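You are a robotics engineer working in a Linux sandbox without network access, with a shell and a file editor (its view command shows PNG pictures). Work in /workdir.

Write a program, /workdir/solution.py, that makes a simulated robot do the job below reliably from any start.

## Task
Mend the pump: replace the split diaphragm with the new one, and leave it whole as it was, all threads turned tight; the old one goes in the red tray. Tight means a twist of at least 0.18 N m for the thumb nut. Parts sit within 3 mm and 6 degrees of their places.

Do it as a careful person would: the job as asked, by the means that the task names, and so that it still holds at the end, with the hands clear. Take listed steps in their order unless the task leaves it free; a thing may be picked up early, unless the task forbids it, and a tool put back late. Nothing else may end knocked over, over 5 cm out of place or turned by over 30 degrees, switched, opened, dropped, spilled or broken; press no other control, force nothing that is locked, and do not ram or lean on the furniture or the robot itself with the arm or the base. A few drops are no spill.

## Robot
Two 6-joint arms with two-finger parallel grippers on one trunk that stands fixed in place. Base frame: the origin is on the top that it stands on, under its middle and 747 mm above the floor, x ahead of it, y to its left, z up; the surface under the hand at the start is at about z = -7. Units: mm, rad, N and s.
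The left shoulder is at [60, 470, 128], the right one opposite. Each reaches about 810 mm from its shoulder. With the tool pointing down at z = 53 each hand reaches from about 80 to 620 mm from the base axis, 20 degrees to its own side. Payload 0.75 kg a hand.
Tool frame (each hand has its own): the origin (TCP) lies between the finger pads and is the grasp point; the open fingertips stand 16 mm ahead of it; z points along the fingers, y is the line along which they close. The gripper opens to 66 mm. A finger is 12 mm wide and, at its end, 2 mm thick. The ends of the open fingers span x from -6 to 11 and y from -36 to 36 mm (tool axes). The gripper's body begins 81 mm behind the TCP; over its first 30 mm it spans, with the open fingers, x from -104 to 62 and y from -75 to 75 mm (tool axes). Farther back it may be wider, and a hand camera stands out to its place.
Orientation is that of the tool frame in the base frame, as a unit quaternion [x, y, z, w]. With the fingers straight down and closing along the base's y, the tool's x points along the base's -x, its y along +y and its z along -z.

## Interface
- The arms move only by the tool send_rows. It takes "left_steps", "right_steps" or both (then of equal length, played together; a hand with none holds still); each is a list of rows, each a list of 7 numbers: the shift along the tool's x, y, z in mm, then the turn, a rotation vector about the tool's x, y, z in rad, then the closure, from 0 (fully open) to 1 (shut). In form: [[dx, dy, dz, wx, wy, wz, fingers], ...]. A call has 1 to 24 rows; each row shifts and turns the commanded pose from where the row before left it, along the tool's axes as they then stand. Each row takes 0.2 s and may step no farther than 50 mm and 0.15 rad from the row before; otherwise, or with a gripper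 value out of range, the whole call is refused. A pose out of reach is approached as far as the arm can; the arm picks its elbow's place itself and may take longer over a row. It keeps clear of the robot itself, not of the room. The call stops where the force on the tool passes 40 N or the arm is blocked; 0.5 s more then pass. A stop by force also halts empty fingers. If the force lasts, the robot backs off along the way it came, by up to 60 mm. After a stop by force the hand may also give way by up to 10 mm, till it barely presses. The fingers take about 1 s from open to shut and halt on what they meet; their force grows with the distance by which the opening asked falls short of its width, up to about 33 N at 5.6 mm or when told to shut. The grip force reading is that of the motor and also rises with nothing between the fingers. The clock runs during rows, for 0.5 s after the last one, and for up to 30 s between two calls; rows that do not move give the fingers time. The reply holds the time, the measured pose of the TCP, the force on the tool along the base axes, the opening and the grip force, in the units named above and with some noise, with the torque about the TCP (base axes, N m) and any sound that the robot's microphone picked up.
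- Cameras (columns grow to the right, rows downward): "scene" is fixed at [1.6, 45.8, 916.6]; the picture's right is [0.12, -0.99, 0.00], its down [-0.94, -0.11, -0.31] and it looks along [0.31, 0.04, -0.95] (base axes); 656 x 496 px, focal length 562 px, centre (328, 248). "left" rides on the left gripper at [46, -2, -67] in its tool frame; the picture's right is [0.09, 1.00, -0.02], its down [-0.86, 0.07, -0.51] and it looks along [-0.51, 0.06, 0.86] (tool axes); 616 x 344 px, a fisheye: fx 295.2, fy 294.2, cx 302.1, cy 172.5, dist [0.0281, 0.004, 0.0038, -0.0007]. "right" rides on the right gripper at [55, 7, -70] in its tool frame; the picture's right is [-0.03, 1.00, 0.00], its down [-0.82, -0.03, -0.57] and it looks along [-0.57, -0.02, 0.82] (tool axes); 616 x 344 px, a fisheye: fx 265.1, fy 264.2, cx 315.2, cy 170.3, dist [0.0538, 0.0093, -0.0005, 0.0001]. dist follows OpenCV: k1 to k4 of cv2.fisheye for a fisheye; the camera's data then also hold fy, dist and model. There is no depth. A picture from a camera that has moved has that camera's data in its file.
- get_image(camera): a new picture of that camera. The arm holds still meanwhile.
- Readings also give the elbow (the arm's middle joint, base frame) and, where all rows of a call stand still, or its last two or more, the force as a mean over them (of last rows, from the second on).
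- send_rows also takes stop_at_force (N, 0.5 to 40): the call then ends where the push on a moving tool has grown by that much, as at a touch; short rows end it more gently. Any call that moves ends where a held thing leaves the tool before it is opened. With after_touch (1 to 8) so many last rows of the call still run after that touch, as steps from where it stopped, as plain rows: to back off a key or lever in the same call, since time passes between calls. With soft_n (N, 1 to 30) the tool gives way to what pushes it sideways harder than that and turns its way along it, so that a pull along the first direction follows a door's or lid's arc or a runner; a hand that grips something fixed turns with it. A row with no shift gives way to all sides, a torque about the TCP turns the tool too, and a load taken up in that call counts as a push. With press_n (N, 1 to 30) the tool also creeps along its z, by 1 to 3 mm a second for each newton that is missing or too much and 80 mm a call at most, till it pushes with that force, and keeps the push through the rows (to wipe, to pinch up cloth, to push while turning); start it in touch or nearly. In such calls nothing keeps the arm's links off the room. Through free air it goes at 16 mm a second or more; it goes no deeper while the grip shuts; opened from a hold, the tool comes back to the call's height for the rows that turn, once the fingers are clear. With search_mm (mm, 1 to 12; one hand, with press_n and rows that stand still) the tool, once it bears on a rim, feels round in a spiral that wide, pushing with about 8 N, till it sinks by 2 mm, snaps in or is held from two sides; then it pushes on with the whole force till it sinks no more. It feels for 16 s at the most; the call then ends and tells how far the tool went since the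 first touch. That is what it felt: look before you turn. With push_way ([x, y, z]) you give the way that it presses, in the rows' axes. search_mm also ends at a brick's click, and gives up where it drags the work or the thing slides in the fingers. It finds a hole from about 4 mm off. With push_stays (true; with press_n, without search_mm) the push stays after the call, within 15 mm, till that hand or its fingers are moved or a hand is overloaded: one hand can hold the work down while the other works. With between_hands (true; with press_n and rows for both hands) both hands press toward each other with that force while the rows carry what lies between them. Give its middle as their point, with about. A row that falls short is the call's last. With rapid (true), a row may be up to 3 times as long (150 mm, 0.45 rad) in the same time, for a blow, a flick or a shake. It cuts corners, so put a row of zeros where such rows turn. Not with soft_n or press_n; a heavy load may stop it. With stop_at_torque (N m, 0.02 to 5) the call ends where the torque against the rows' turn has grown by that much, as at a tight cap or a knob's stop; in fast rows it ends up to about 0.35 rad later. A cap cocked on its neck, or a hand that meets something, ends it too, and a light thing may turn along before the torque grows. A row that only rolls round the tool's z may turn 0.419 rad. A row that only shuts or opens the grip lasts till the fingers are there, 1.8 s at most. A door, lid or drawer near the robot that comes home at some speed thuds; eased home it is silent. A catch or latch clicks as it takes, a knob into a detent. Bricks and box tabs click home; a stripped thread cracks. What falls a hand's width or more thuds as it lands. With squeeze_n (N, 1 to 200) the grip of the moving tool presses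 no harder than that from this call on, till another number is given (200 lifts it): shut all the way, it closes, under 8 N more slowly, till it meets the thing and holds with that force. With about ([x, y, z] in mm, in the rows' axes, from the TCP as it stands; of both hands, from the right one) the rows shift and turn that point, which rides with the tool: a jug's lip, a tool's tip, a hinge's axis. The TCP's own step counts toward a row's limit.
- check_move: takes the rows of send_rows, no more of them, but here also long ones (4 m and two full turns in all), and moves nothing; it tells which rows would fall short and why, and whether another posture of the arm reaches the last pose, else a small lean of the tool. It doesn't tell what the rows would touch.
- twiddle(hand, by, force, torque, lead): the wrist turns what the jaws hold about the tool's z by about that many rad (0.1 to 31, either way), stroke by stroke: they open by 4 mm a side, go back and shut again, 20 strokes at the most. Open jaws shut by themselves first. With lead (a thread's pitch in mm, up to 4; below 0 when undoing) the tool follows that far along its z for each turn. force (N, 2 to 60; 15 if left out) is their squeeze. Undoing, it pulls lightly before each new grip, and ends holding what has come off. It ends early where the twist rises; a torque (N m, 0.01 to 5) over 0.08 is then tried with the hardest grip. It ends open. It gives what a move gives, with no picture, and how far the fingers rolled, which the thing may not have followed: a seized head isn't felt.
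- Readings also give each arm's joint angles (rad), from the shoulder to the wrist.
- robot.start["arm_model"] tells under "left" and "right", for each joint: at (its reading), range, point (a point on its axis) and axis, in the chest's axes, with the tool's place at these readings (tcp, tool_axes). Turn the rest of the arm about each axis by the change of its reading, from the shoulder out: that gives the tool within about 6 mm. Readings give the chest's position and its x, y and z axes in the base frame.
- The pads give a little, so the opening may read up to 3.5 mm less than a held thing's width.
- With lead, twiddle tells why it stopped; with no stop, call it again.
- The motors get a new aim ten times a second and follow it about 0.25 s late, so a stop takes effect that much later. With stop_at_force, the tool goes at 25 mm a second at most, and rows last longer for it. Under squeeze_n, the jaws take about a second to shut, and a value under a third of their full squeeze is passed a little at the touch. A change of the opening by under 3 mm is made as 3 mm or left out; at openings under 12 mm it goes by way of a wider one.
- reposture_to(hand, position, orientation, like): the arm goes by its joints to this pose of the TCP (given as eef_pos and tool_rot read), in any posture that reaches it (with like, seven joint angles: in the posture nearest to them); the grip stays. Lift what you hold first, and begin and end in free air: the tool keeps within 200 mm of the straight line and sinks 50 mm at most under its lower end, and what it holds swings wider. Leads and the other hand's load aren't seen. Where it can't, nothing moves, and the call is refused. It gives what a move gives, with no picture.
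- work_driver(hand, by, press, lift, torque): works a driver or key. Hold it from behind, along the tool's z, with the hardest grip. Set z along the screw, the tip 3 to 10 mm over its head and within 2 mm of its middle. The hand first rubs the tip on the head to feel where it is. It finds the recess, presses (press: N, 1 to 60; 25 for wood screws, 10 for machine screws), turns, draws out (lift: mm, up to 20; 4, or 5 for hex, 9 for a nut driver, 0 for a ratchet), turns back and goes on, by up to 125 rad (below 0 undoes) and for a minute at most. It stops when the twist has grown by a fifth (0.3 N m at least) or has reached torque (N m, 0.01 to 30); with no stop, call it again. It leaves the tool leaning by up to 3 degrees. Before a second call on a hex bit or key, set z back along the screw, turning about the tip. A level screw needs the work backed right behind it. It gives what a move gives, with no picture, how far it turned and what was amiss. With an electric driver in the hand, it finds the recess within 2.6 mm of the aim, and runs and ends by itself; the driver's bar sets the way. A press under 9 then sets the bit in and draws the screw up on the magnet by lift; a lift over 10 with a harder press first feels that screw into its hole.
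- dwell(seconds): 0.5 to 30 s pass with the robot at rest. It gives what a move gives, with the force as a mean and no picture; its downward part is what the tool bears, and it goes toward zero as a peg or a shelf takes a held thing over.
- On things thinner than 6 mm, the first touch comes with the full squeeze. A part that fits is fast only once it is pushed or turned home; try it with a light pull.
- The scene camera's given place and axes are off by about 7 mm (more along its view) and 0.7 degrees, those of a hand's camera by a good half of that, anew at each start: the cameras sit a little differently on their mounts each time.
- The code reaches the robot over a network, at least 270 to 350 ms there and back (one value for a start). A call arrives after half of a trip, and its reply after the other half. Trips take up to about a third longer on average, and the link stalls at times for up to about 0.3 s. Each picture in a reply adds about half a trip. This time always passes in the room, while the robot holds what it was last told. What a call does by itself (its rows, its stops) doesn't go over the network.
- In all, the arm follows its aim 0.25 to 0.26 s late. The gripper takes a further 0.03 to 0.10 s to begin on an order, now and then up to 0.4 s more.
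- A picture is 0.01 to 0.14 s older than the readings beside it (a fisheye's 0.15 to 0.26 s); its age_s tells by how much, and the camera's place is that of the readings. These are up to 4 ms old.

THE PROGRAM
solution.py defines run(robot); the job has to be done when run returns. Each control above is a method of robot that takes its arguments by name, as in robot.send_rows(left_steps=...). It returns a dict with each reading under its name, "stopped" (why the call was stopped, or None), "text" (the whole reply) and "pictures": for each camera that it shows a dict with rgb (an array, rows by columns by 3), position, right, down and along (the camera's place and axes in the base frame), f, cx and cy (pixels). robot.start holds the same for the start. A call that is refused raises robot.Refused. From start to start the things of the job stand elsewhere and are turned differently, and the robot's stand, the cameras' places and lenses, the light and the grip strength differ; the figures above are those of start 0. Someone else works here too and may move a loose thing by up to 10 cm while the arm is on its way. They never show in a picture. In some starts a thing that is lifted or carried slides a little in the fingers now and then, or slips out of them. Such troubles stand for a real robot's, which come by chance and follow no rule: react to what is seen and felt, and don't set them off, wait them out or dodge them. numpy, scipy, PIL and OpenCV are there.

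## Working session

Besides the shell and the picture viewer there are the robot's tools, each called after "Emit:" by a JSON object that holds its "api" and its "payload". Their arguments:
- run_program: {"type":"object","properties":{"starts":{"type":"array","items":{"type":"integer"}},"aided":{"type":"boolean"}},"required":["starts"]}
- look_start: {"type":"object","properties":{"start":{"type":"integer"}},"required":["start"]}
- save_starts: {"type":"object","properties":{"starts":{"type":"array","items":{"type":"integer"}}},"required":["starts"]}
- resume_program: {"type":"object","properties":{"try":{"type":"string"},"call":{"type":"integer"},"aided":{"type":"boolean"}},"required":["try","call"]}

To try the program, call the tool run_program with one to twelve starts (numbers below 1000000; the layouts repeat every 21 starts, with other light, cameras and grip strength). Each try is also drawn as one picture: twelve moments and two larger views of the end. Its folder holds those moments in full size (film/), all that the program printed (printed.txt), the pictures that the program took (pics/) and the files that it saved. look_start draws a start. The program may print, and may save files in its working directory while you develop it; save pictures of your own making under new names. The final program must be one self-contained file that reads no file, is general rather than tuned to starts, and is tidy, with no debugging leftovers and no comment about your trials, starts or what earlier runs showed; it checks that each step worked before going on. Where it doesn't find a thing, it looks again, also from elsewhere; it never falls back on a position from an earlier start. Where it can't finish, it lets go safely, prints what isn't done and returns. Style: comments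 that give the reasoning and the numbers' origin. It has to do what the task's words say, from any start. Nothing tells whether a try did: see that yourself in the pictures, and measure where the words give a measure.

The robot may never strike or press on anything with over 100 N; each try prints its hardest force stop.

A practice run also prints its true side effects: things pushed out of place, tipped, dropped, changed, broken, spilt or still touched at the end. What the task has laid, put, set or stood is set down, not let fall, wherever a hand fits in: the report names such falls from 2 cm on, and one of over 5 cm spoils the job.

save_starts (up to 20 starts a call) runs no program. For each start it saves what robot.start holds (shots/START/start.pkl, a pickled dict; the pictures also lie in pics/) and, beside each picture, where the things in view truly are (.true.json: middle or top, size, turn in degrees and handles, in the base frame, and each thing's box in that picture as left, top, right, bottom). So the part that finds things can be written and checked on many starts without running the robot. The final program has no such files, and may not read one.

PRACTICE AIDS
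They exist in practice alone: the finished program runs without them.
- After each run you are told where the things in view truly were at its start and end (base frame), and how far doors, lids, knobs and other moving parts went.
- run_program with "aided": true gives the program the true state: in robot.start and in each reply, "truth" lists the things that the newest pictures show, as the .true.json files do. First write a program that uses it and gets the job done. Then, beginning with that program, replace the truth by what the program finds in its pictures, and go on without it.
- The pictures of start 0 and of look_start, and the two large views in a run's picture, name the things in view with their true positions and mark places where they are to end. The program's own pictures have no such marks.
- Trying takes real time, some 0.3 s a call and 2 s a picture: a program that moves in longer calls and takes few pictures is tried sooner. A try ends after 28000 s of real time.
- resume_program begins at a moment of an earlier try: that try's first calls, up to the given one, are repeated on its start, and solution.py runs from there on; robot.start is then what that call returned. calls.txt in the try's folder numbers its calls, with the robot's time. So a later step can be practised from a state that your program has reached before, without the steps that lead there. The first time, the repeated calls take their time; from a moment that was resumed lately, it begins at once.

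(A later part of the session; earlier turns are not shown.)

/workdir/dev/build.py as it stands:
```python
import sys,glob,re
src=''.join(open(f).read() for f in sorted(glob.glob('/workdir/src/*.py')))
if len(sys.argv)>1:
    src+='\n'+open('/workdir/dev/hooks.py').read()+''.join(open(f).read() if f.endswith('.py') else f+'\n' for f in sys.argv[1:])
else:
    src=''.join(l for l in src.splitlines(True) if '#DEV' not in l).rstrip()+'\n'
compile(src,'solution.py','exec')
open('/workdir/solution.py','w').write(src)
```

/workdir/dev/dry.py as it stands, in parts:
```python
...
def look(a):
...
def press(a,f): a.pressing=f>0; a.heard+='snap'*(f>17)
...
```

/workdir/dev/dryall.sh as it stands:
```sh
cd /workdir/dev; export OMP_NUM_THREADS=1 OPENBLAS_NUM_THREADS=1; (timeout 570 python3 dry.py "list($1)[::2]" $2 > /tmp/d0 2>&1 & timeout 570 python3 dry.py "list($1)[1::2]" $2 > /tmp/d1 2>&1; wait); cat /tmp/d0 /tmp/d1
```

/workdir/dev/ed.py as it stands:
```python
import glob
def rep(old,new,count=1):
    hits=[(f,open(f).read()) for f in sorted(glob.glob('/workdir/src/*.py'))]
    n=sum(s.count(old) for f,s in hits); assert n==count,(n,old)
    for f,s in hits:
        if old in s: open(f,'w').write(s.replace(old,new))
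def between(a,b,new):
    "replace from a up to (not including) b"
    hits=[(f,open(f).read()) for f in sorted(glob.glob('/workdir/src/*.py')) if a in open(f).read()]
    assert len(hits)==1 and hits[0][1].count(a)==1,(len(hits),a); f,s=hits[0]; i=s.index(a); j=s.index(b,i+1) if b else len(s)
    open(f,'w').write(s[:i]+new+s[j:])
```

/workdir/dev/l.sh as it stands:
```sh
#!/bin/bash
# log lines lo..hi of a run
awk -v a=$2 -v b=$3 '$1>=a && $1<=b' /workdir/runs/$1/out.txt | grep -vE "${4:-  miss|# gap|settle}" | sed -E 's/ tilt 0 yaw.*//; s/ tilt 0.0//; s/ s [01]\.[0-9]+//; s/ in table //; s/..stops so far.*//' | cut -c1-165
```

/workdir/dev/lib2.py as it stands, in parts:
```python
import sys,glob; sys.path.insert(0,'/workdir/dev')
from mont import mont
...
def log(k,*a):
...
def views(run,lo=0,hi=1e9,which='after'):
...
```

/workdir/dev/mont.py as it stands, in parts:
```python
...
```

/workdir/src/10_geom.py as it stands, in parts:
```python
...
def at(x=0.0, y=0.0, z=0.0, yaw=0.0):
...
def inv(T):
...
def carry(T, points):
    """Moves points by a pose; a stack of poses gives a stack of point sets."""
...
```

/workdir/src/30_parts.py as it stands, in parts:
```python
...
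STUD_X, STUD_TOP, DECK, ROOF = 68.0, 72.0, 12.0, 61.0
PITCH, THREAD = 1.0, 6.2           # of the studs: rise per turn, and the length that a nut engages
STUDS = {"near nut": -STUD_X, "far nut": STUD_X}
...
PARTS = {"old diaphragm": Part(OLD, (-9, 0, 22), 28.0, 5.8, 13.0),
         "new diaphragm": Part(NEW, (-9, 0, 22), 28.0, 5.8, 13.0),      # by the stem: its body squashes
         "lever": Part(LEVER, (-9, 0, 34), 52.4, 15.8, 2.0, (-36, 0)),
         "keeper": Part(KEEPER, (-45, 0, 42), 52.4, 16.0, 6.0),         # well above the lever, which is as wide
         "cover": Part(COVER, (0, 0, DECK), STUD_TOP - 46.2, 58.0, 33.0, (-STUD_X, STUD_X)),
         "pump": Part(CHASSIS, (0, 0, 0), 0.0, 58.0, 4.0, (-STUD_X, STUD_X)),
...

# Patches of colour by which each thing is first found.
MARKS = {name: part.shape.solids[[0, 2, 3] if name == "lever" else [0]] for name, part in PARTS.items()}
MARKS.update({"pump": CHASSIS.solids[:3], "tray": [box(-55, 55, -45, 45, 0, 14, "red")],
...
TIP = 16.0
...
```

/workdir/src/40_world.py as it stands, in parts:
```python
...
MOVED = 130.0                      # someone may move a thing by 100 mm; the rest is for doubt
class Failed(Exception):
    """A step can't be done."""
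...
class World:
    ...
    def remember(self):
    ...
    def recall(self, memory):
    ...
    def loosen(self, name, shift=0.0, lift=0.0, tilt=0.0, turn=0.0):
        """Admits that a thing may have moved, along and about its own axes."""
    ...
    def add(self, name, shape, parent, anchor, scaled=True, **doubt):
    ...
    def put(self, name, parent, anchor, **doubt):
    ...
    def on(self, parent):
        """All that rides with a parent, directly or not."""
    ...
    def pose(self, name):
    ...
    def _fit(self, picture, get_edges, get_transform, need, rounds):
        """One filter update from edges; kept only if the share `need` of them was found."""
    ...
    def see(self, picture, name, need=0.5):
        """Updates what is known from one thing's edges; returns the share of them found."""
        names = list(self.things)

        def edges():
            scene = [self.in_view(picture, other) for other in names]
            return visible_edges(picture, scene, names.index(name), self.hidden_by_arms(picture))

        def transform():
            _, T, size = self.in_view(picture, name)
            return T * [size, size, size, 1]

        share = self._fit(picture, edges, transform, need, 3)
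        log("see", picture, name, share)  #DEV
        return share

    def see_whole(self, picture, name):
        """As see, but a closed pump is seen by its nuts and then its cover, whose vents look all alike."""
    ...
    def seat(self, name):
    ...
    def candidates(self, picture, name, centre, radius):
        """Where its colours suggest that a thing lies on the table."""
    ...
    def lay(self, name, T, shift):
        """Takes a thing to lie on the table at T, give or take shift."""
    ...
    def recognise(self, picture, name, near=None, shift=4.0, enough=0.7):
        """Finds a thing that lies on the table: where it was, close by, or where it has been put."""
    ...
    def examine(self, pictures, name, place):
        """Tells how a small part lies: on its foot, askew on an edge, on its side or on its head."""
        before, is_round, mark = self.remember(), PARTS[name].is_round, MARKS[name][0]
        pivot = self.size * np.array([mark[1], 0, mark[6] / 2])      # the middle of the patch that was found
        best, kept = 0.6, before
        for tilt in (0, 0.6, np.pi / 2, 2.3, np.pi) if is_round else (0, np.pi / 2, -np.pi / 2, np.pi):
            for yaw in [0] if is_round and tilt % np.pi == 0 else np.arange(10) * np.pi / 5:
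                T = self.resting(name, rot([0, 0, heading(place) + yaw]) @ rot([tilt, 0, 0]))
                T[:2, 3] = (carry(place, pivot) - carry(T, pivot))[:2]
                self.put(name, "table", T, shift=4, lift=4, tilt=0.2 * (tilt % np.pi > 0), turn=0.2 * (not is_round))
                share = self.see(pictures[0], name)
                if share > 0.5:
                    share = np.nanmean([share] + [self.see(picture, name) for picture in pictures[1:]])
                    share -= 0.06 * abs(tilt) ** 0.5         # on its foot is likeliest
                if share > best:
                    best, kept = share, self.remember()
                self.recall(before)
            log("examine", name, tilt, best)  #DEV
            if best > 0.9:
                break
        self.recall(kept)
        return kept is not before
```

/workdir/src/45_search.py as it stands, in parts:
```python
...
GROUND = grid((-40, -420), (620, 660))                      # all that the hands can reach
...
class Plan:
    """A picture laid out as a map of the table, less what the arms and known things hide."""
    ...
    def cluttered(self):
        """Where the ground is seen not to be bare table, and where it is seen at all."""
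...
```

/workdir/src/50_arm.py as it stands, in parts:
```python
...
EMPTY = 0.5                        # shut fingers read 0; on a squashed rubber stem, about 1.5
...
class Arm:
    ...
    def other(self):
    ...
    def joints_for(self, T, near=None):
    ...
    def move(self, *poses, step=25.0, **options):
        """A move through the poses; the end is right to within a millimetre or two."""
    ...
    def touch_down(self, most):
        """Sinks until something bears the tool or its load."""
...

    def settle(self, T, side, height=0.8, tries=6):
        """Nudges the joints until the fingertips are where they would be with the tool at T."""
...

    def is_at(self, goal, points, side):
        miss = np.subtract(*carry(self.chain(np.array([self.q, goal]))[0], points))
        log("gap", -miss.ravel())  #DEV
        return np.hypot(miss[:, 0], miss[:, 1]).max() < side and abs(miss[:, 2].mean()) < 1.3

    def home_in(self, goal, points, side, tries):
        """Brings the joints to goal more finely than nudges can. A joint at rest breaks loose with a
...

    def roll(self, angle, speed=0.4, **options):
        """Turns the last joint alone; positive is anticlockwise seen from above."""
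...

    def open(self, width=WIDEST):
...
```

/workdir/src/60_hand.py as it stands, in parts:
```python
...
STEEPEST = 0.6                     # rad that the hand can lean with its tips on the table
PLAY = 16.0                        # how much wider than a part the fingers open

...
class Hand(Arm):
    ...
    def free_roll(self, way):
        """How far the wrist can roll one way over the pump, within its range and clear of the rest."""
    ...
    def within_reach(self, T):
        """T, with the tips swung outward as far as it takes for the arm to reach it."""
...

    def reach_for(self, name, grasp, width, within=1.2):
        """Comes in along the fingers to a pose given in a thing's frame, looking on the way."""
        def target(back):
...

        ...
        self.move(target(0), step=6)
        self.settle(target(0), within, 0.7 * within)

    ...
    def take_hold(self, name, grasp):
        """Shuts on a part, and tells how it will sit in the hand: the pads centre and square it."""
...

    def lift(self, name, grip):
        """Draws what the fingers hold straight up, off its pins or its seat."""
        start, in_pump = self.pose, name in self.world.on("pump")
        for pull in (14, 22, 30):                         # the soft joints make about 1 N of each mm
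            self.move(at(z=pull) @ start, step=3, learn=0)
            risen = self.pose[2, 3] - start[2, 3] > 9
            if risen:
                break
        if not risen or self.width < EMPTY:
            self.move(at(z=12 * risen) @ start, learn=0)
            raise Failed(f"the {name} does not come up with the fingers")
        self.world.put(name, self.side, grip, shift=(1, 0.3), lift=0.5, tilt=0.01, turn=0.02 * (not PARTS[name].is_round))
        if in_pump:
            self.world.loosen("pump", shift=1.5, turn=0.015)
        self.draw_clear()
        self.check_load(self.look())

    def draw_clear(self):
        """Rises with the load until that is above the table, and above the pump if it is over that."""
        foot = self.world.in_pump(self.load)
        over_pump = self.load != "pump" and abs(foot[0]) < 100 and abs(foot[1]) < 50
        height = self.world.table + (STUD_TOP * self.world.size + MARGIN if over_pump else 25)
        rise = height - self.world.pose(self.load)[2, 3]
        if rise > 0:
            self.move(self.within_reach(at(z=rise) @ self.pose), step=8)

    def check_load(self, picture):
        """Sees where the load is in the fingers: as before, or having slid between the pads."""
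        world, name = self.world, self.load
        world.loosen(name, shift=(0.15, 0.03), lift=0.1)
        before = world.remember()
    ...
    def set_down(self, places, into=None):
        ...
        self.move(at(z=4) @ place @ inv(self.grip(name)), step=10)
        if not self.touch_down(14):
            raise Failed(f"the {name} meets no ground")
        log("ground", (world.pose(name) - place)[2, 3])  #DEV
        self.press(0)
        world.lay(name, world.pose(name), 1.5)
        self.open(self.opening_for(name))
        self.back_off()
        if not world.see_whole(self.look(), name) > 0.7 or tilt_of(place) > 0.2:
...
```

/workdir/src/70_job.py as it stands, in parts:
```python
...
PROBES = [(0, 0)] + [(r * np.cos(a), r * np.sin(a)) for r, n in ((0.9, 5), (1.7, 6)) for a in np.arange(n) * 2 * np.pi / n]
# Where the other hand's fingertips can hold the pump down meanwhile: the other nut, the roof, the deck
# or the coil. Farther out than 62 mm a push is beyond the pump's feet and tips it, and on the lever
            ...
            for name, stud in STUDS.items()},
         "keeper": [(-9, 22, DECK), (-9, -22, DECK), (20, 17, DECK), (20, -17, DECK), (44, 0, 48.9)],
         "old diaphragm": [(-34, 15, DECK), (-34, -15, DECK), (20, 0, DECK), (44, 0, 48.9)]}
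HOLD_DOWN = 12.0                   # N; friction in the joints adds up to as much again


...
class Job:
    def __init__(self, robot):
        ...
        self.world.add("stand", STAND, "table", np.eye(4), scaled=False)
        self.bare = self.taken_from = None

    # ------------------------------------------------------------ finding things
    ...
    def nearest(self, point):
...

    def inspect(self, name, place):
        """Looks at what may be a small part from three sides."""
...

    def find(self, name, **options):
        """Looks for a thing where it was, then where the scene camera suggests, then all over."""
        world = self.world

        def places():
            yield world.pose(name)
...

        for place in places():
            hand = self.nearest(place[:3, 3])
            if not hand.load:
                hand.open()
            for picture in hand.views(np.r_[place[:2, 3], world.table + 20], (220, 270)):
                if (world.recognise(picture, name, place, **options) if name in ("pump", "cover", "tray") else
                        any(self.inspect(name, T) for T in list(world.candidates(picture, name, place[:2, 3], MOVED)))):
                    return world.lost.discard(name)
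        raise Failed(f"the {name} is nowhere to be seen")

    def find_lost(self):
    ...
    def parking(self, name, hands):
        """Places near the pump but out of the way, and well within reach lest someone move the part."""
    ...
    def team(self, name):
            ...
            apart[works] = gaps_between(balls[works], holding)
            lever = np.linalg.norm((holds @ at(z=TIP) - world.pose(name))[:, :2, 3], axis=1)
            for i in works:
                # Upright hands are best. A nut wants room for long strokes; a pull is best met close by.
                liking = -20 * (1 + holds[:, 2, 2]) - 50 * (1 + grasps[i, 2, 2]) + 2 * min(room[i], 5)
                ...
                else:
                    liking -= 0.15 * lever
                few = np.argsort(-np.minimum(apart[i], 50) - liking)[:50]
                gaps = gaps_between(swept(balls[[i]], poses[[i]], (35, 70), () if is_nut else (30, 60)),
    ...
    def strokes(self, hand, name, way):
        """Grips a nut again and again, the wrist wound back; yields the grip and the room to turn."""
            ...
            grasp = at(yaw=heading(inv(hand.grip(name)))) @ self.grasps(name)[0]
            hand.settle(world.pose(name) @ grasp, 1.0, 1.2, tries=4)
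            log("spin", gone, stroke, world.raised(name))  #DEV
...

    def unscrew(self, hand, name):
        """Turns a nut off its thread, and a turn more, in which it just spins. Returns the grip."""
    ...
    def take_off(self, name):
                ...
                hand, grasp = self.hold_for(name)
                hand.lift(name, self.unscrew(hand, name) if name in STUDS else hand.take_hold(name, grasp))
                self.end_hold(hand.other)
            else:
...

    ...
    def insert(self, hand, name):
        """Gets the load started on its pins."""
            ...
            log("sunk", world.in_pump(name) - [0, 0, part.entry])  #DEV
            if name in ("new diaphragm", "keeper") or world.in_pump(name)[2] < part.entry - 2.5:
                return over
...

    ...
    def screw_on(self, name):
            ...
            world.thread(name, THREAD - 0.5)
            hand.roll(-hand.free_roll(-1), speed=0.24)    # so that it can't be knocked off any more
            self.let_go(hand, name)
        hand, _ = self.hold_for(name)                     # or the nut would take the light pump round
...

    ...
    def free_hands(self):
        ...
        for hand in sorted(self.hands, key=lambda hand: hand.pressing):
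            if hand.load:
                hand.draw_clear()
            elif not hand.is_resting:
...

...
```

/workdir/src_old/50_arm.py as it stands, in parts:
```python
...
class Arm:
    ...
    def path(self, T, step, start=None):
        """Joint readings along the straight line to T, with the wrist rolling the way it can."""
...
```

```bash
cd /workdir && bash dev/l.sh 044_start4 424 434 | cut -c1-140 | head -20; bash dev/l.sh 044_start4 583 589 | cut -c1-140 | tail -12; python3 dev/mont.py view/a.jpg 2 0.5 runs/044_start4/ov/{0425,0428,0430,0589}.jpg $(ls runs/044_start7/ov/*.jpg | awk -F/ '{n=substr($NF,1,4)+0; if(n>=716&&n<=726) print}');  bash dev/l.sh 044_start7 716 728 | cut -c1-140; bash dev/l.sh 044_start7 612 618 | cut -c1-140; bash dev/l.sh 044_start7 672 688 | cut -c1-200
```

```text
424 868.1s r move<back_off 7 [ 380.7 -108.4   76.5] F [-2.7 -2.7 -2.6] Mz -0.03 w 22.1   
425    see old diaphragm 0.98 |u| 1.3 at [ 379.3 -109.4   -1.8] yaw 43.0 | err [-3.7 -1.4 -1.2]
426 870.4s r open<find 2 [ 380.3 -108.4   77.3] F [ 0.5  1.8 -1.8] Mz 0.0 w 66.0   
427 872.3s r go<views 5 [ 356.4 -119.   163.3] F [ 0.4 -1.9 -2.3] Mz -0.01 w 66.0   
428 # search 0.31 [365.3 -33.4] 43.01
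428 # search 0.27 [ 309.3 -105.4] 43.01
428 # search 0.27 [331.3 -49.4] 43.01
429 875.1s r go<views 7 [341.  -73.7 114.8] F [4.7 6.6 0.4] Mz 0.01 w 66.0   
431 878.5s r go<views 10 [399.3 -65.2 111.7] F [-4.2 -4.8 -0.7] Mz 0.06 w 66.0   
433 882.7s r go<views 14 [411.1 -48.7 125.8] F [-8.  -8.  -1.5] Mz -0.06 w 66.0   
434 # examine old diaphragm 0 0.6
434    see old diaphragm 0.72 |u| 5.0 at [353.3 -23.4  13.6] yaw -168.4 tilt 44.4 | err [-32.1  92.3  10.8]
434 # examine old diaphragm 0.6 0.6
434 # examine old diaphragm 1.57 0.6
434 # examine old diaphragm 2.3 0.6
434 # examine old diaphragm 3.14 0.6
584 1200.8s l go<views 4 [183.1  90.8 110.9] F [-1.1 -0.1  1. ] Mz -0.07 w 66.0   
586 1205.7s l go<views 18 [159.9 150.4 112. ] F [ 0.1 -4.6 -1. ] Mz 0.0 w 66.0   
588 1209.3s l go<views 11 [181.6 178.9 122.6] F [ 2.1 -5.7  0. ] Mz 0.02 w 66.0   
589 # examine old diaphragm 0 0.6
589    see old diaphragm 0.74 |u| 4.8 at [196.1 134.9   9.5] yaw -119.0 tilt 74.8 | err [-197.   247.7    1.5]
589    see old diaphragm 0.83 |u| 4.8 at [195.9 135.    8.1] yaw -120.2 tilt 72.8 | err [-196.2  249.3    0.5]
589 # examine old diaphragm 0.6 0.79
589    see old diaphragm 0.76 |u| 3.3 at [199.  133.   15.9] yaw -121.9 tilt 75.3 | err [-193.6  246.9    7.8]
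589 # examine old diaphragm 1.57 0.79
589 # examine old diaphragm 2.3 0.79
589 # examine old diaphragm 3.14 0.79
589 # FAILED the old diaphragm has missed the tray
716    see far nut 1.00 |u| 0.1 at [247.2   5.5  64.4] yaw 78.0 tilt 0.2 in left [-0.4  0.1 19. ] | err [2.2 0.6 2.5]
716    see near nut 0.91 |u| 0.3 at [273.7 131.8  52.6] yaw -102.0 in pump [-67.5  -0.2  60.8] | err [ 2.7 -0.2  1.8]
716    see cover 0.99 |u| 1.3 at [261.3  69.4   6.4] yaw -102.1 in pump [-0.3  0.7 12. ] | err [2.3 0.4 2.8]
716 # probe (0, 0) [68.6  0.5 73.3]
717 1452.4s l sink<insert 5 [247.    5.8  77.7] F [ 0.2 -1.2  3.2] Mz 0.0 w 22.0   
717 # sunk [68.1 -0.1 -4.8]
718 1457.9s l roll<screw_on 23 [247.    6.2  77.2] F [ 2.9 -6.3  6. ] Mz 0.01 w 22.0   
719 1459.8s l press<let_go 5 [246.5   6.7  77.5] F [-4.3 11.2 -5.4] Mz -0.05 w 22.0   
720 1461.3s l open<let_go 2 [246.9   6.6  77.5] F [-0.4  2.9 -1.6] Mz 0.0 w 40.0   
721 1464.0s l move<back_off 8 [247.    5.4 138.8] F [-0.9  2.2 -3.7] Mz -0.03 w 40.0   
721 # team far nut right 56.84 15.21 6.28 0.0 0.8 [-56.8   0.   70. ]
721 # team far nut right 56.84 15.21 6.28 0.0 0.8 [-56.8   0.   70. ]
722 1469.6s l open<reach_for 2 [247.1   5.8 138.8] F [ 1.5 -1.6 -0.9] Mz 0.0 w 0.0   
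723 1475.4s l go<reach_for 24 [273.7  75.  135.3] F [  6.5 -10.9   0.7] Mz -0.1 w 0.0   
724 1481.1s l go<reach_for 24 [286.8 146.1 132.4] F [ 8.9 -7.1  0.6] Mz -0.17 w 0.0   
725 1485.2s l go<reach_for 16 [286.7 185.2 130.8] F [ 5.8 -4.5  0.7] Mz -0.13 w 0.0   
726    see near nut 0.17 |u| 0.3 at [273.7 131.8  52.6] yaw -102.1 in pump [-67.5  -0.1  60.8] | err [-38.3  15.8   1.7]
726    see far nut nan |u| 0.3 at [247.1   6.3  58.2] yaw -102.1 in pump [68.   0.  66.7] | err [ 5.1 -1.7  2.3]
726    see cover 0.21 |u| 0.8 at [261.3  69.4   6.4] yaw -102.1 in pump [-0.3  0.7 12. ] | err [-16.7   7.4   2.8]
726    see near nut 0.22 |u| 2.9 at [273.7 131.8  52.6] yaw -102.1 in pump [-67.5  -0.1  60.8] | err [-38.3  15.8   1.7]
726    see far nut nan |u| 2.9 at [247.1   6.3  58.2] yaw -102.1 in pump [68.   0.  66.7] | err [ 5.1 -1.7  2.3]
726    see cover 0.36 |u| 4.9 at [261.3  69.4   6.4] yaw -102.1 in pump [-0.3  0.7 12. ] | err [-16.7   7.4   2.8]
726 # search 0.24 [244.5 117.3] -178.07
726    see near nut 0.95 |u| 1.4 at [313.4 116.6  52.6] yaw -179.6 in pump [-67.5  -0.1  60.8] | err [1.4 0.6 1.7]
726    see far nut 0.00 |u| 0.0 at [185.1 115.5  58.2] yaw -179.6 in pump [68.   0.  66.7] | err [-56.9 107.5   2.3]
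726    see cover 0.10 |u| 0.2 at [249.8 115.3   6.4] yaw -179.6 in pump [-0.3  0.7 12. ] | err [-28.2  53.3   2.8]
726 # search 0.24 [250.5 145.3] -22.07
726    see near nut 0.00 |u| 0.0 at [191.2 169.2  52.6] yaw -22.1 in pump [-67.5  -0.1  60.8] | err [-120.8   53.2    1.7]
726    see far nut 0.91 |u| 0.9 at [312.7 119.5  58.1] yaw -22.3 in pump [68.   0.  66.7] | err [0.7 3.5 7.3]
726    see cover 0.09 |u| 0.8 at [253.2 144.7   6.4] yaw -22.4 in pump [-0.3  0.7 12. ] | err [-24.8  82.7   2.8]
726 # FAILED the pump is not where it was
727 1489.8s l move<back_off 8 [295.5 228.1 170.8] F [ 0.1 -2.1 -4.3] Mz 0.16 w 0.0   
728 1491.8s l open<find 2 [295.3 228.2 170.9] F [-1.2 -0.7 -4.3] Mz 0.19 w 66.0   
612 1204.2s l sink<insert 5 [279.4 129.4  77. ] F [-3.   4.1 -0.8] Mz 0.04 w 22.0   
612 # sunk [-68.7  -0.9  -4.8]
613 1209.7s l roll<screw_on 23 [279.2 129.2  77.1] F [-0.3  1.9  0. ] Mz 0.0 w 22.0   
614 1211.6s l press<let_go 5 [279.1 129.1  77.1] F [ 0.5 -0.9 -0.7] Mz 0.01 w 22.0   
615 1213.3s l open<let_go 2 [278.5 128.4  76.8] F [ 1.3 -2.4  0. ] Mz -0.04 w 40.0   
616 1215.8s l move<back_off 8 [278.4 127.8 136.8] F [-3.   3.9 -4.3] Mz -0.01 w 40.0   
616 # team near nut left 66.24 68.0 6.22 0.0 0.8 [ 53.  -11.4  57.7]
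616 # team near nut left 66.24 68.0 6.22 0.0 0.8 [ 53.  -11.4  57.7]
617 1225.2s l go<rest 24 [361.2 427.4 186.5] F [ 8.7 -1.8  1.5] Mz -0.01 w 40.0   
618 1230.1s l go<rest 20 [257.9 582.1 221.4] F [2.3 2.  0. ] Mz -0.01 w 40.0   
672 1364.1s l open<strokes 2 [273.6 132.6  72.1] F [ 0.  -1.3  0.5] Mz -0.04 w 40.0 hold 16.1  
673 1367.8s l roll<strokes 14 [273.8 133.3  72.1] F [-0.3  1.5 -1.2] Mz -0.01 w 40.0 hold 15.7  
674    see near nut 0.89 |u| 0.7 at [273.7 131.7  52.6] yaw -102.2 in pump [-68.   -0.   60.9] | err [ 2.7 -0.3  1.8]
674    see cover 0.95 |u| 2.8 at [261.1  69.6   6.3] yaw -102.3 in pump [-0.2  0.7 12. ] | err [2.1 0.6 2.7]
674 # spin 33.0 5.6 0.0
675 1370.0s l open<pinch 2 [273.6 133.3  72.1] F [-2.   3.3 -0.2] Mz 0.03 w 22.6 hold 15.5  
676 1371.5s l roll<tighten 3 [273.7 133.3  72.1] F [-2.2  5.2  0.3] Mz 0.13 w 22.6 hold 15.2  
677 1374.8s l roll<tighten 23 [273.7 133.2  72.1] F [ 0.7 -1.3 -0.3] Mz -0.2 w 22.6 hold 3.0 stopped in row 6 (left hand): the torque grew by the amount asked; the c
678 1376.6s r press<tighten 5 [233.1   6.3  64.9] F [ 0.1  5.7 15.1] Mz -0.12 w 0.0   
679 1378.1s l roll<tighten 3 [273.9 133.   72.1] F [ 1.6 -1.6 -0.7] Mz 0.22 w 22.6 hold 15.4  
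680 1379.6s l roll<tighten 3 [274.1 132.9  72.1] F [ 1.6 -2.6 -0.4] Mz 0.31 w 22.6 hold 14.5  
681 1381.0s l roll<tighten 3 [274.4 133.   72.2] F [-0.9  1.6  0. ] Mz 0.21 w 22.3 hold 15.9  
682 1382.4s l roll<tighten 3 [274.  132.8  72.2] F [-1.8  1.9  0.2] Mz 0.27 w 22.0 hold 15.1  
683 1383.9s l roll<tighten 3 [273.9 132.7  72.2] F [ 1.4 -1.4 -0.4] Mz 0.33 w 22.0 hold 14.9  
684 1385.5s l open<screw_on 2 [273.4 133.2  72.3] F [-1.1  2.2  0.2] Mz 0.05 w 40.0 hold 16.0  
685 1387.7s l move<back_off 7 [272.8 134.3 115.9] F [-0.7  0.4 -3.8] Mz -0.03 w 40.0 hold 15.9  
686    see near nut 0.95 |u| 0.5 at [273.3 132.2  53.1] yaw -102.0 in pump [-68.   -0.   61.4] | err [2.3 0.2 3.3]
686    see cover 0.98 |u| 2.1 at [261.2  69.7   6.3] yaw -102.0 in pump [-0.3  0.7 12. ] | err [2.2 0.7 2.7]
687 1390.2s r press<back_off 5 [232.3   5.8  65.4] F [-0.5  0.7 -0.6] Mz -0.02 w 0.0   
688 1392.6s r move<back_off 8 [203.6 -27.1 110.9] F [ 1.8  9.7 -1.8] Mz -0.04 w 0.0   
688 # tight 0.33 0.05
688 ## STEP 15 screw the far nut tight t 1392.6 cpu 75
```

View /workdir/view/a.jpg

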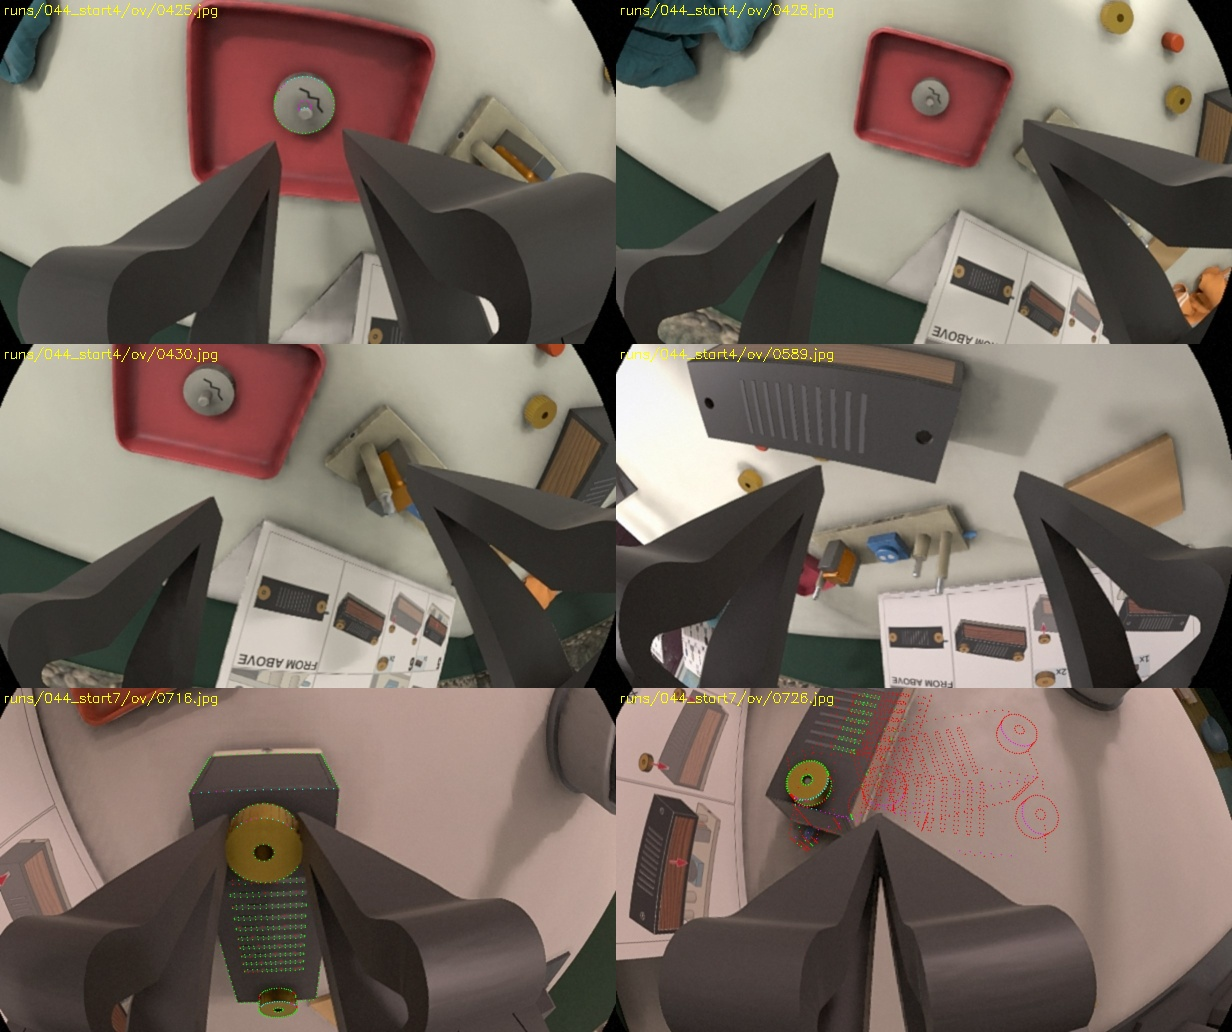

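```bash
cd /workdir && cat > /tmp/e.py <<'EOF'
import sys; sys.path.insert(0,'/workdir/dev')
from ed import *
between("    def settle(","    def is_at(","")
rep("and abs(miss[:, 2].mean()) < 1.3","and abs(miss[:, 2].mean()) < max(side, 1.3)")
rep('''    def roll(self, angle''','''    def settle(self, T, within):
        """Brings the fingertips to where they would be with the tool at T."""
        goal, tips = self.joints_for(T, self.q), np.array([[0, 0, TIP]])
        if not self.is_at(goal, tips, within):
            self.home_in(goal, tips, within, 3)
            if not self.is_at(goal, tips, 4.5):           # twice a free joint's jump
                raise Failed(f"something is in the way of the {self.side} hand")

    def roll(self, angle''')
rep("self.settle(target(0), within, 0.7 * within)","self.settle(target(0), within)")
rep("within=1.2):","within=1.4):")
rep("hand.settle(world.pose(name) @ grasp, 1.0, 1.2, tries=4)","hand.settle(world.pose(name) @ grasp, 1.6)")
rep('''            hand.roll(-hand.free_roll(-1), speed=0.24)    # so that it can't be knocked off any more
''','')
rep('''                    share = np.nanmean([share] + [self.see(picture, name) for picture in pictures[1:]])
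''','''                    share = np.mean([share] + [np.nan_to_num(self.see(other, name), nan=0.4) for other in pictures[1:]])
''')
rep("        best, kept = 0.6, before\n        for tilt","        best, kept = 0.65, before\n        for tilt")
# faint things
rep('''        share = self._fit(picture, edges, transform, need, 3)
        log("see", picture, name''','''        plain = 0.75 if name == "old diaphragm" else 1.0     # it is nearly the table's grey
        share = self._fit(picture, edges, transform, need * plain, 3) / plain
        log("see", picture, name''')
rep('''        for place in places():
            hand = self.nearest(place[:3, 3])
            if not hand.load:
                hand.open()
            for picture in hand.views(np.r_[place[:2, 3], world.table + 20], (220, 270)):
                if (world.recognise(picture, name, place, **options) if name in ("pump", "cover", "tray") else
                        any(self.inspect(name, T) for T in list(world.candidates(picture, name, place[:2, 3], MOVED)))):
                    return world.lost.discard(name)
        raise Failed(f"the {name} is nowhere to be seen")
''','''        def shows(picture, place):
            if is_small:
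                return any(self.inspect(name, T) for T in list(world.candidates(picture, name, place[:2, 3], MOVED)))
            return world.recognise(picture, name, place, **options)

        if not (is_small and self.inspect(name, world.pose(name))
                or any(shows(picture, place) for place in places() for picture in self.looks_at(place, (220, 270)))):
            raise Failed(f"the {name} is nowhere to be seen")
        world.lost.discard(name)
''')
rep('''        world = self.world

        def places():''','''        world, is_small = self.world, name not in ("pump", "cover", "tray")

        def places():''')
between("    def inspect(","    def find(",'''    def looks_at(self, place, *how):
        hand = self.nearest(place[:3, 3])
        if not hand.load and hand.closure > 0:
            hand.open()
        return hand.views(np.r_[place[:2, 3], self.world.table + 12], *how)

    def inspect(self, name, place):
        """Looks at what may be a small part from three sides, low enough to see its profile."""
        pictures = list(self.looks_at(place, (190, 190, 200), (0.55, 0.95)))
        return bool(pictures) and self.world.examine(pictures, name, place)

''')
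rep('''        before, is_round, mark = self.remember(), PARTS[name].is_round, MARKS[name][0]
''','''        before, is_round, mark = self.remember(), PARTS[name].is_round, MARKS[name][0]
        place = next(self.candidates(pictures[0], name, place[:2, 3], 20), place)
''')
# pulling
between("    def lift(","    def draw_clear(",'''    def lift(self, name, grip):
        """Draws what the fingers hold straight up, off its pins or its seat."""
        world, start, before, in_pump = self.world, self.pose, self.world.remember(), name in self.world.on("pump")
        self.heard = self.other.heard = ""
        # The soft joints make 0.6 N of each mm, and a push fit may take 25 N.
        for pull in (14, 26, 38, 50) if in_pump and name in PUSH_FITS else (16,):
            if pull > 20:
                self.other.press(HOLD_DOWN + pull / 5)
            self.move(self.within_reach(at(z=pull) @ start), step=3, learn=0)
            popped = "pop" in self.heard + self.other.heard
            if popped or self.pose[2, 3] - start[2, 3] > 9:
                break
        is_free = self.pose[2, 3] - start[2, 3] > 7 and self.width > EMPTY
        if is_free:
            world.put(name, self.side, grip, shift=(1, 0.3), lift=0.5, tilt=0.01, turn=0.02 * (not PARTS[name].is_round))
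            picture = self.look()
            self.check_load(picture)
            if in_pump:
                world.loosen("pump", shift=1.5, turn=0.015)
                # Unless the part is free, the light pump comes up with it and is not seen in its place.
                is_free = popped or name == "cover" or world.see_whole(picture, "pump") > 0.45
        if not is_free:
            world.recall(before)
            if self.width > EMPTY:
                self.move(start, step=3, learn=0)
            raise Failed(f"the {name} does not come up with the fingers")
        world.lost.discard(name)
        self.draw_clear()

''')
rep("HOLD_DOWN = 12.0                   # N; friction in the joints adds up to as much again\n","")
rep("PLAY = 16.0 ","HOLD_DOWN = 12.0                   # N on the pump; friction in the joints adds about half as much\nPLAY = 16.0 ")
rep("\n# Patches of colour",'PUSH_FITS = ("keeper", "old diaphragm", "new diaphragm")\n\n# Patches of colour')
rep('if name in ("new diaphragm", "keeper") or','if name in PUSH_FITS or')
rep('''         "keeper": [(-9, 22, DECK), (-9, -22, DECK), (20, 17, DECK), (20, -17, DECK), (44, 0, 48.9)],
         "old diaphragm": [(-34, 15, DECK), (-34, -15, DECK), (20, 0, DECK), (44, 0, 48.9)]}''',
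'''         "keeper": [(-21, 0, 42), (0, 0, 42)] + [(x, y, DECK) for x in (-33, -56) for y in (-11, 11)],
         "old diaphragm": [(x, y, DECK) for x, y in ((-32, -8), (-32, 8), (14, 0), (22, 0))]}''')
rep('''            lever = np.linalg.norm((holds @ at(z=TIP) - world.pose(name))[:, :2, 3], axis=1)
''','''            # The share of the push that counts against the pull, about whichever feet the pump tips.
            spots, pulled = carry(inv(world.pose("pump")) @ holds, [[3, 0, TIP]])[:, 0, :2], PARTS[name].seat[:2]
            leverage = np.min([(FEET + way * spots) / (FEET + way * np.array(pulled)) for way in (-1, 1)], axis=(0, 2))
''')
rep("liking -= 0.15 * lever\n","liking += 40 * leverage\n")
rep("# Upright hands are best. A nut wants room for long strokes; a pull is best met close by.","# Upright hands are best, and a nut wants room for long strokes.")
rep("PITCH, THREAD =","FEET = np.array([61.0, 22.0])      # how far out they stand\nPITCH, THREAD =")
between("# Where the other hand's fingertips","HOLDS = ",'''# Where the other hand's fingertips can hold the pump down meanwhile, always within its feet: on the
# other nut, the roof, the deck, or the lever where that is borne from below.
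''')
rep('''        if not self.touch_down(14):
            raise Failed(f"the {name} meets no ground")
        log("ground", (world.pose(name) - place)[2, 3])  #DEV
''','''        if not self.touch_down(14) or (world.pose(name) - place)[2, 3] > 6:
            raise Failed(f"the {name} does not come down on the table")
        log("ground", (world.pose(name) - place)[2, 3])  #DEV
''')
rep('''        world.lay(name, world.pose(name), 1.5)
        self.open(''','''        world.lay(name, world.pose(name), 1.5)
        world.loosen(name, lift=4 * bool(into))
        self.open(''')
rep('''            if hand.load:
                hand.set_down(self.parking(hand.load, [hand]))''','''            if hand.load:                                 # not just here, in case something lies below
                self.bare &= np.linalg.norm(GROUND - hand.pose[:2, 3], axis=2) > 30
                hand.set_down(self.parking(hand.load, [hand]))''')
EOF
python3 /tmp/e.py; python3 dev/build.py "MAXFAIL=5"; cat > /tmp/t.py <<'EOF'
import sys; sys.path.insert(0,'/workdir/dev')
from lib2 import *
import re
for run in ('044_start3','044_start4','044_start7'):
    P={int(m[1]):np.array(m[2].split(),float) for l in open(f'/workdir/runs/{run}/out.txt') for m in [re.match(r'(\d+) # place \[(.*)\]',l)] if m}
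    for n,pl in P.items():
        p=views(run,n,n)[n]; cl,seen=Plan(p.w,p).cluttered(); near=np.linalg.norm(GROUND-pl[:2],axis=2)<40
        print(run,n,p.w.arms[p.name].load,cl[near].sum(),seen[near].sum(),near.sum())
EOF
python3 /tmp/t.py; bash dev/dryall.sh "range(12)"
```

```text
044_start3 140 near nut 9 1154 1245
044_start3 254 far nut 12 1150 1245
044_start3 277 cover 0 0 1245
044_start3 315 keeper 328 743 1245
044_start4 167 near nut 6 1153 1245
044_start4 253 far nut 3 1187 1245
044_start4 277 cover 0 0 1245
044_start4 330 keeper 5 867 1245
044_start4 354 lever 0 565 1245
044_start4 393 old diaphragm 1 750 1245
044_start7 167 near nut 2 1177 1245
044_start7 319 far nut 5 1141 1245
044_start7 342 cover 0 0 1245
044_start7 380 keeper 6 842 1245
044_start7 403 lever 0 642 1245
0 [220.  36.] -74 n:l43/2.8^5 f:r13/6.3^8 k:l18@-20^5 o:l12@21^8 n:l36/3.1^5 f:r55/3.5^5 534 140 52s
2 [228.  40.] -82 n:l49/3.1^5 f:r43/6.3^8 k:l20@-21^5 MOVE[206.  42.]-60 o:r22@-32^8 n:l68/6.2^8 f:r33/3.9^5 MOVE[228.  40.]-82 588 154 62s
4 [330.  84.] -82 n:l47/3.1^3 f:r33/6.3^8 k:l20@-22^5 o:l15@23^8 n:l68/6.3^5 f:r62/4.1^5 549 141 45s
6 [358.  64.] -82 n:l43/3.4^5 f:r38/6.2^8 k:l21@-21^8 MOVE[290.  30.]-75 o:l12@22^8 n:l64/6.3^8 f:r57/3.9^5 MOVE[358.  64.]-82 590 155 54s
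8 [336. 320.] -94 FAIL get both hands to the pump: there is no place to carry the pump to carry_pump<make_room<get_ready 30 9 261s
10 [232. 118.] -98 MOVE[182.  48.]-90 n:l40/3.1^5 f:r52/3.1^5 k:l34@-0^5 o:r11@21^8 n:l15/6.2^8 f:r48/3.1^5 MOVE[232. 118.]-98 597 150 62s
1 [202. 202.] -54 MOVE[212.  84.]-20 n:l49/3.9^5 f:l34/4.7^5 k:l24@-0^8 o:r11@22^8 n:l16/6.2^8 f:l31/4.5^5 MOVE[202. 202.]-54 580 159 51s
3 [272.  74.] -166 MOVE[218.  48.]-45 n:l39/3.4^5 f:r32/4.1^5 k:l18@-20^5 o:r10@21^8 n:l16/6.3^8 f:r34/4.1^5 MOVE[272.  74.]-166 591 158 62s
5 [338.  92.] -90 MOVE[218.  48.]-45 n:l39/3.4^5 f:r31/4.1^5 k:l18@-20^5 o:r10@20^8 n:l61/6.3^8 f:r31/4.1^5 MOVE[338.  92.]-90 579 158 60s
7 [278.  62.] -102 MOVE[218.  48.]-45 n:l43/3.4^5 f:r27/4.3^5 k:l18@-20^5 o:r10@21^8 n:l67/6.3^8 f:r36/4.1^5 MOVE[278.  62.]-102 595 158 65s
9 [158.  74.] -78 n:l32/2.6^3 f:r30/6.2^8 k:l24@0^5 o:r22@-34^8 n:l73/6.2^8 f:r54/3.6^5 546 142 51s
11 [372.  86.] -66 MOVE[218.  48.]-45 n:l40/3.1^3 f:r26/6.2^8 k:l20@-21^5 o:r15@14^8 n:l74/6.3^8 f:r39/4.3^5 MOVE[372.  86.]-66 601 153 61s
```

```bash
cd /workdir && cat > /tmp/e.py <<'EOF'
import sys; sys.path.insert(0,'/workdir/dev')
from ed import *
rep('''[(x, y, DECK) for x, y in ((-32, -8), (-32, 8), (14, 0), (22, 0))]}''','''[(x, y, DECK) for x in (-33, 24) for y in (-12, -5, 5, 12)] + [(43, 0, 48.9)]}''')
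rep('''"keeper": [(-21, 0, 42), (0, 0, 42)] + [(x, y, DECK) for x in (-33, -56) for y in (-11, 11)],''','''"keeper": [(-21, 0, 42), (0, 0, 42)],''')
rep("liking += 40 * leverage\n","liking += 30 * leverage - 999 * (leverage < 0.42) * (name in self.stubborn)\n")
rep("self.bare = self.taken_from = None","self.bare = self.taken_from = None\n        self.stubborn = set()                             # parts that have been pulled at once already")
rep('''                hand.lift(name, self.unscrew(hand, name) if name in STUDS else hand.take_hold(name, grasp))
''','''                grip = self.unscrew(hand, name) if name in STUDS else hand.take_hold(name, grasp)
                self.stubborn.add(name)
                hand.lift(name, grip)
''')
rep('''            self.check_load(self.look())
            log("place", place[:3, 3])  #DEV
''','''            picture = self.look()
            self.check_load(picture)
            below = Plan(world, picture).cluttered()[0][np.linalg.norm(GROUND - place[:2, 3], axis=2) < 30]
            log("place", place[:3, 3], below.mean())  #DEV
            if below.mean() > 0.2:
                raise Failed(f"something lies where the {name} was to go")
''')
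EOF
python3 /tmp/e.py; python3 dev/build.py "MAXFAIL=5"; bash dev/dryall.sh "range(18)"
```

```text
Traceback (most recent call last):
  File "/workdir/dev/dry.py", line 54, in <module>
    for k in eval(sys.argv[1]): go(k,int(sys.argv[2]) if len(sys.argv)>2 else 0)
                                ~~^^^^^^^^^^^^^^^^^^^^^^^^^^^^^^^^^^^^^^^^^^^^^^
  File "/workdir/dev/dry.py", line 42, in go
    try: step()
         ~~~~^^
  File "/workdir/src/70_job.py", line 394, in take_off
    hand.set_down(self.parking(name, {hand, self.fitter(name)}))
    ~~~~~~~~~~~~~^^^^^^^^^^^^^^^^^^^^^^^^^^^^^^^^^^^^^^^^^^^^^^^
  File "/workdir/src/60_hand.py", line 268, in set_down
    below = Plan(world, picture).cluttered()[0][np.linalg.norm(GROUND - place[:2, 3], axis=2) < 30]
            ~~~~^^^^^^^^^^^^^^^^
  File "/workdir/src/45_search.py", line 23, in __init__
    self.world, self.picture, self.view = world, picture, inv(world.camera(picture))
                                                              ~~~~~~~~~~~~^^^^^^^^^
  File "/workdir/src/40_world.py", line 105, in camera
    if picture.name == "scene":
       ^^^^^^^^^^^^
AttributeError: 'NoneType' object has no attribute 'name'
Traceback (most recent call last):
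  File "/workdir/dev/dry.py", line 54, in <module>
    for k in eval(sys.argv[1]): go(k,int(sys.argv[2]) if len(sys.argv)>2 else 0)
                                ~~^^^^^^^^^^^^^^^^^^^^^^^^^^^^^^^^^^^^^^^^^^^^^^
  File "/workdir/dev/dry.py", line 42, in go
    try: step()
         ~~~~^^
  File "/workdir/src/70_job.py", line 314, in get_ready
    self.make_room({"far nut": (), "near nut": (), "keeper": (*STUDS, "cover"), "old diaphragm": ("keeper", "lever")})
    ~~~~~~~~~~~~~~^^^^^^^^^^^^^^^^^^^^^^^^^^^^^^^^^^^^^^^^^^^^^^^^^^^^^^^^^^^^^^^^^^^^^^^^^^^^^^^^^^^^^^^^^^^^^^^^^^^^
  File "/workdir/src/70_job.py", line 311, in make_room
    self.carry_pump(self.free_places("pump", 45, between_arms, yaws), tasks)
    ~~~~~~~~~~~~~~~^^^^^^^^^^^^^^^^^^^^^^^^^^^^^^^^^^^^^^^^^^^^^^^^^^^^^^^^^
  File "/workdir/src/70_job.py", line 301, in carry_pump
    return hand.set_down([place])
           ~~~~~~~~~~~~~^^^^^^^^^
  File "/workdir/src/60_hand.py", line 268, in set_down
    below = Plan(world, picture).cluttered()[0][np.linalg.norm(GROUND - place[:2, 3], axis=2) < 30]
            ~~~~^^^^^^^^^^^^^^^^
  File "/workdir/src/45_search.py", line 23, in __init__
    self.world, self.picture, self.view = world, picture, inv(world.camera(picture))
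                                                              ~~~~~~~~~~~~^^^^^^^^^
  File "/workdir/src/40_world.py", line 105, in camera
    if picture.name == "scene":
       ^^^^^^^^^^^^
AttributeError: 'NoneType' object has no attribute 'name'
```

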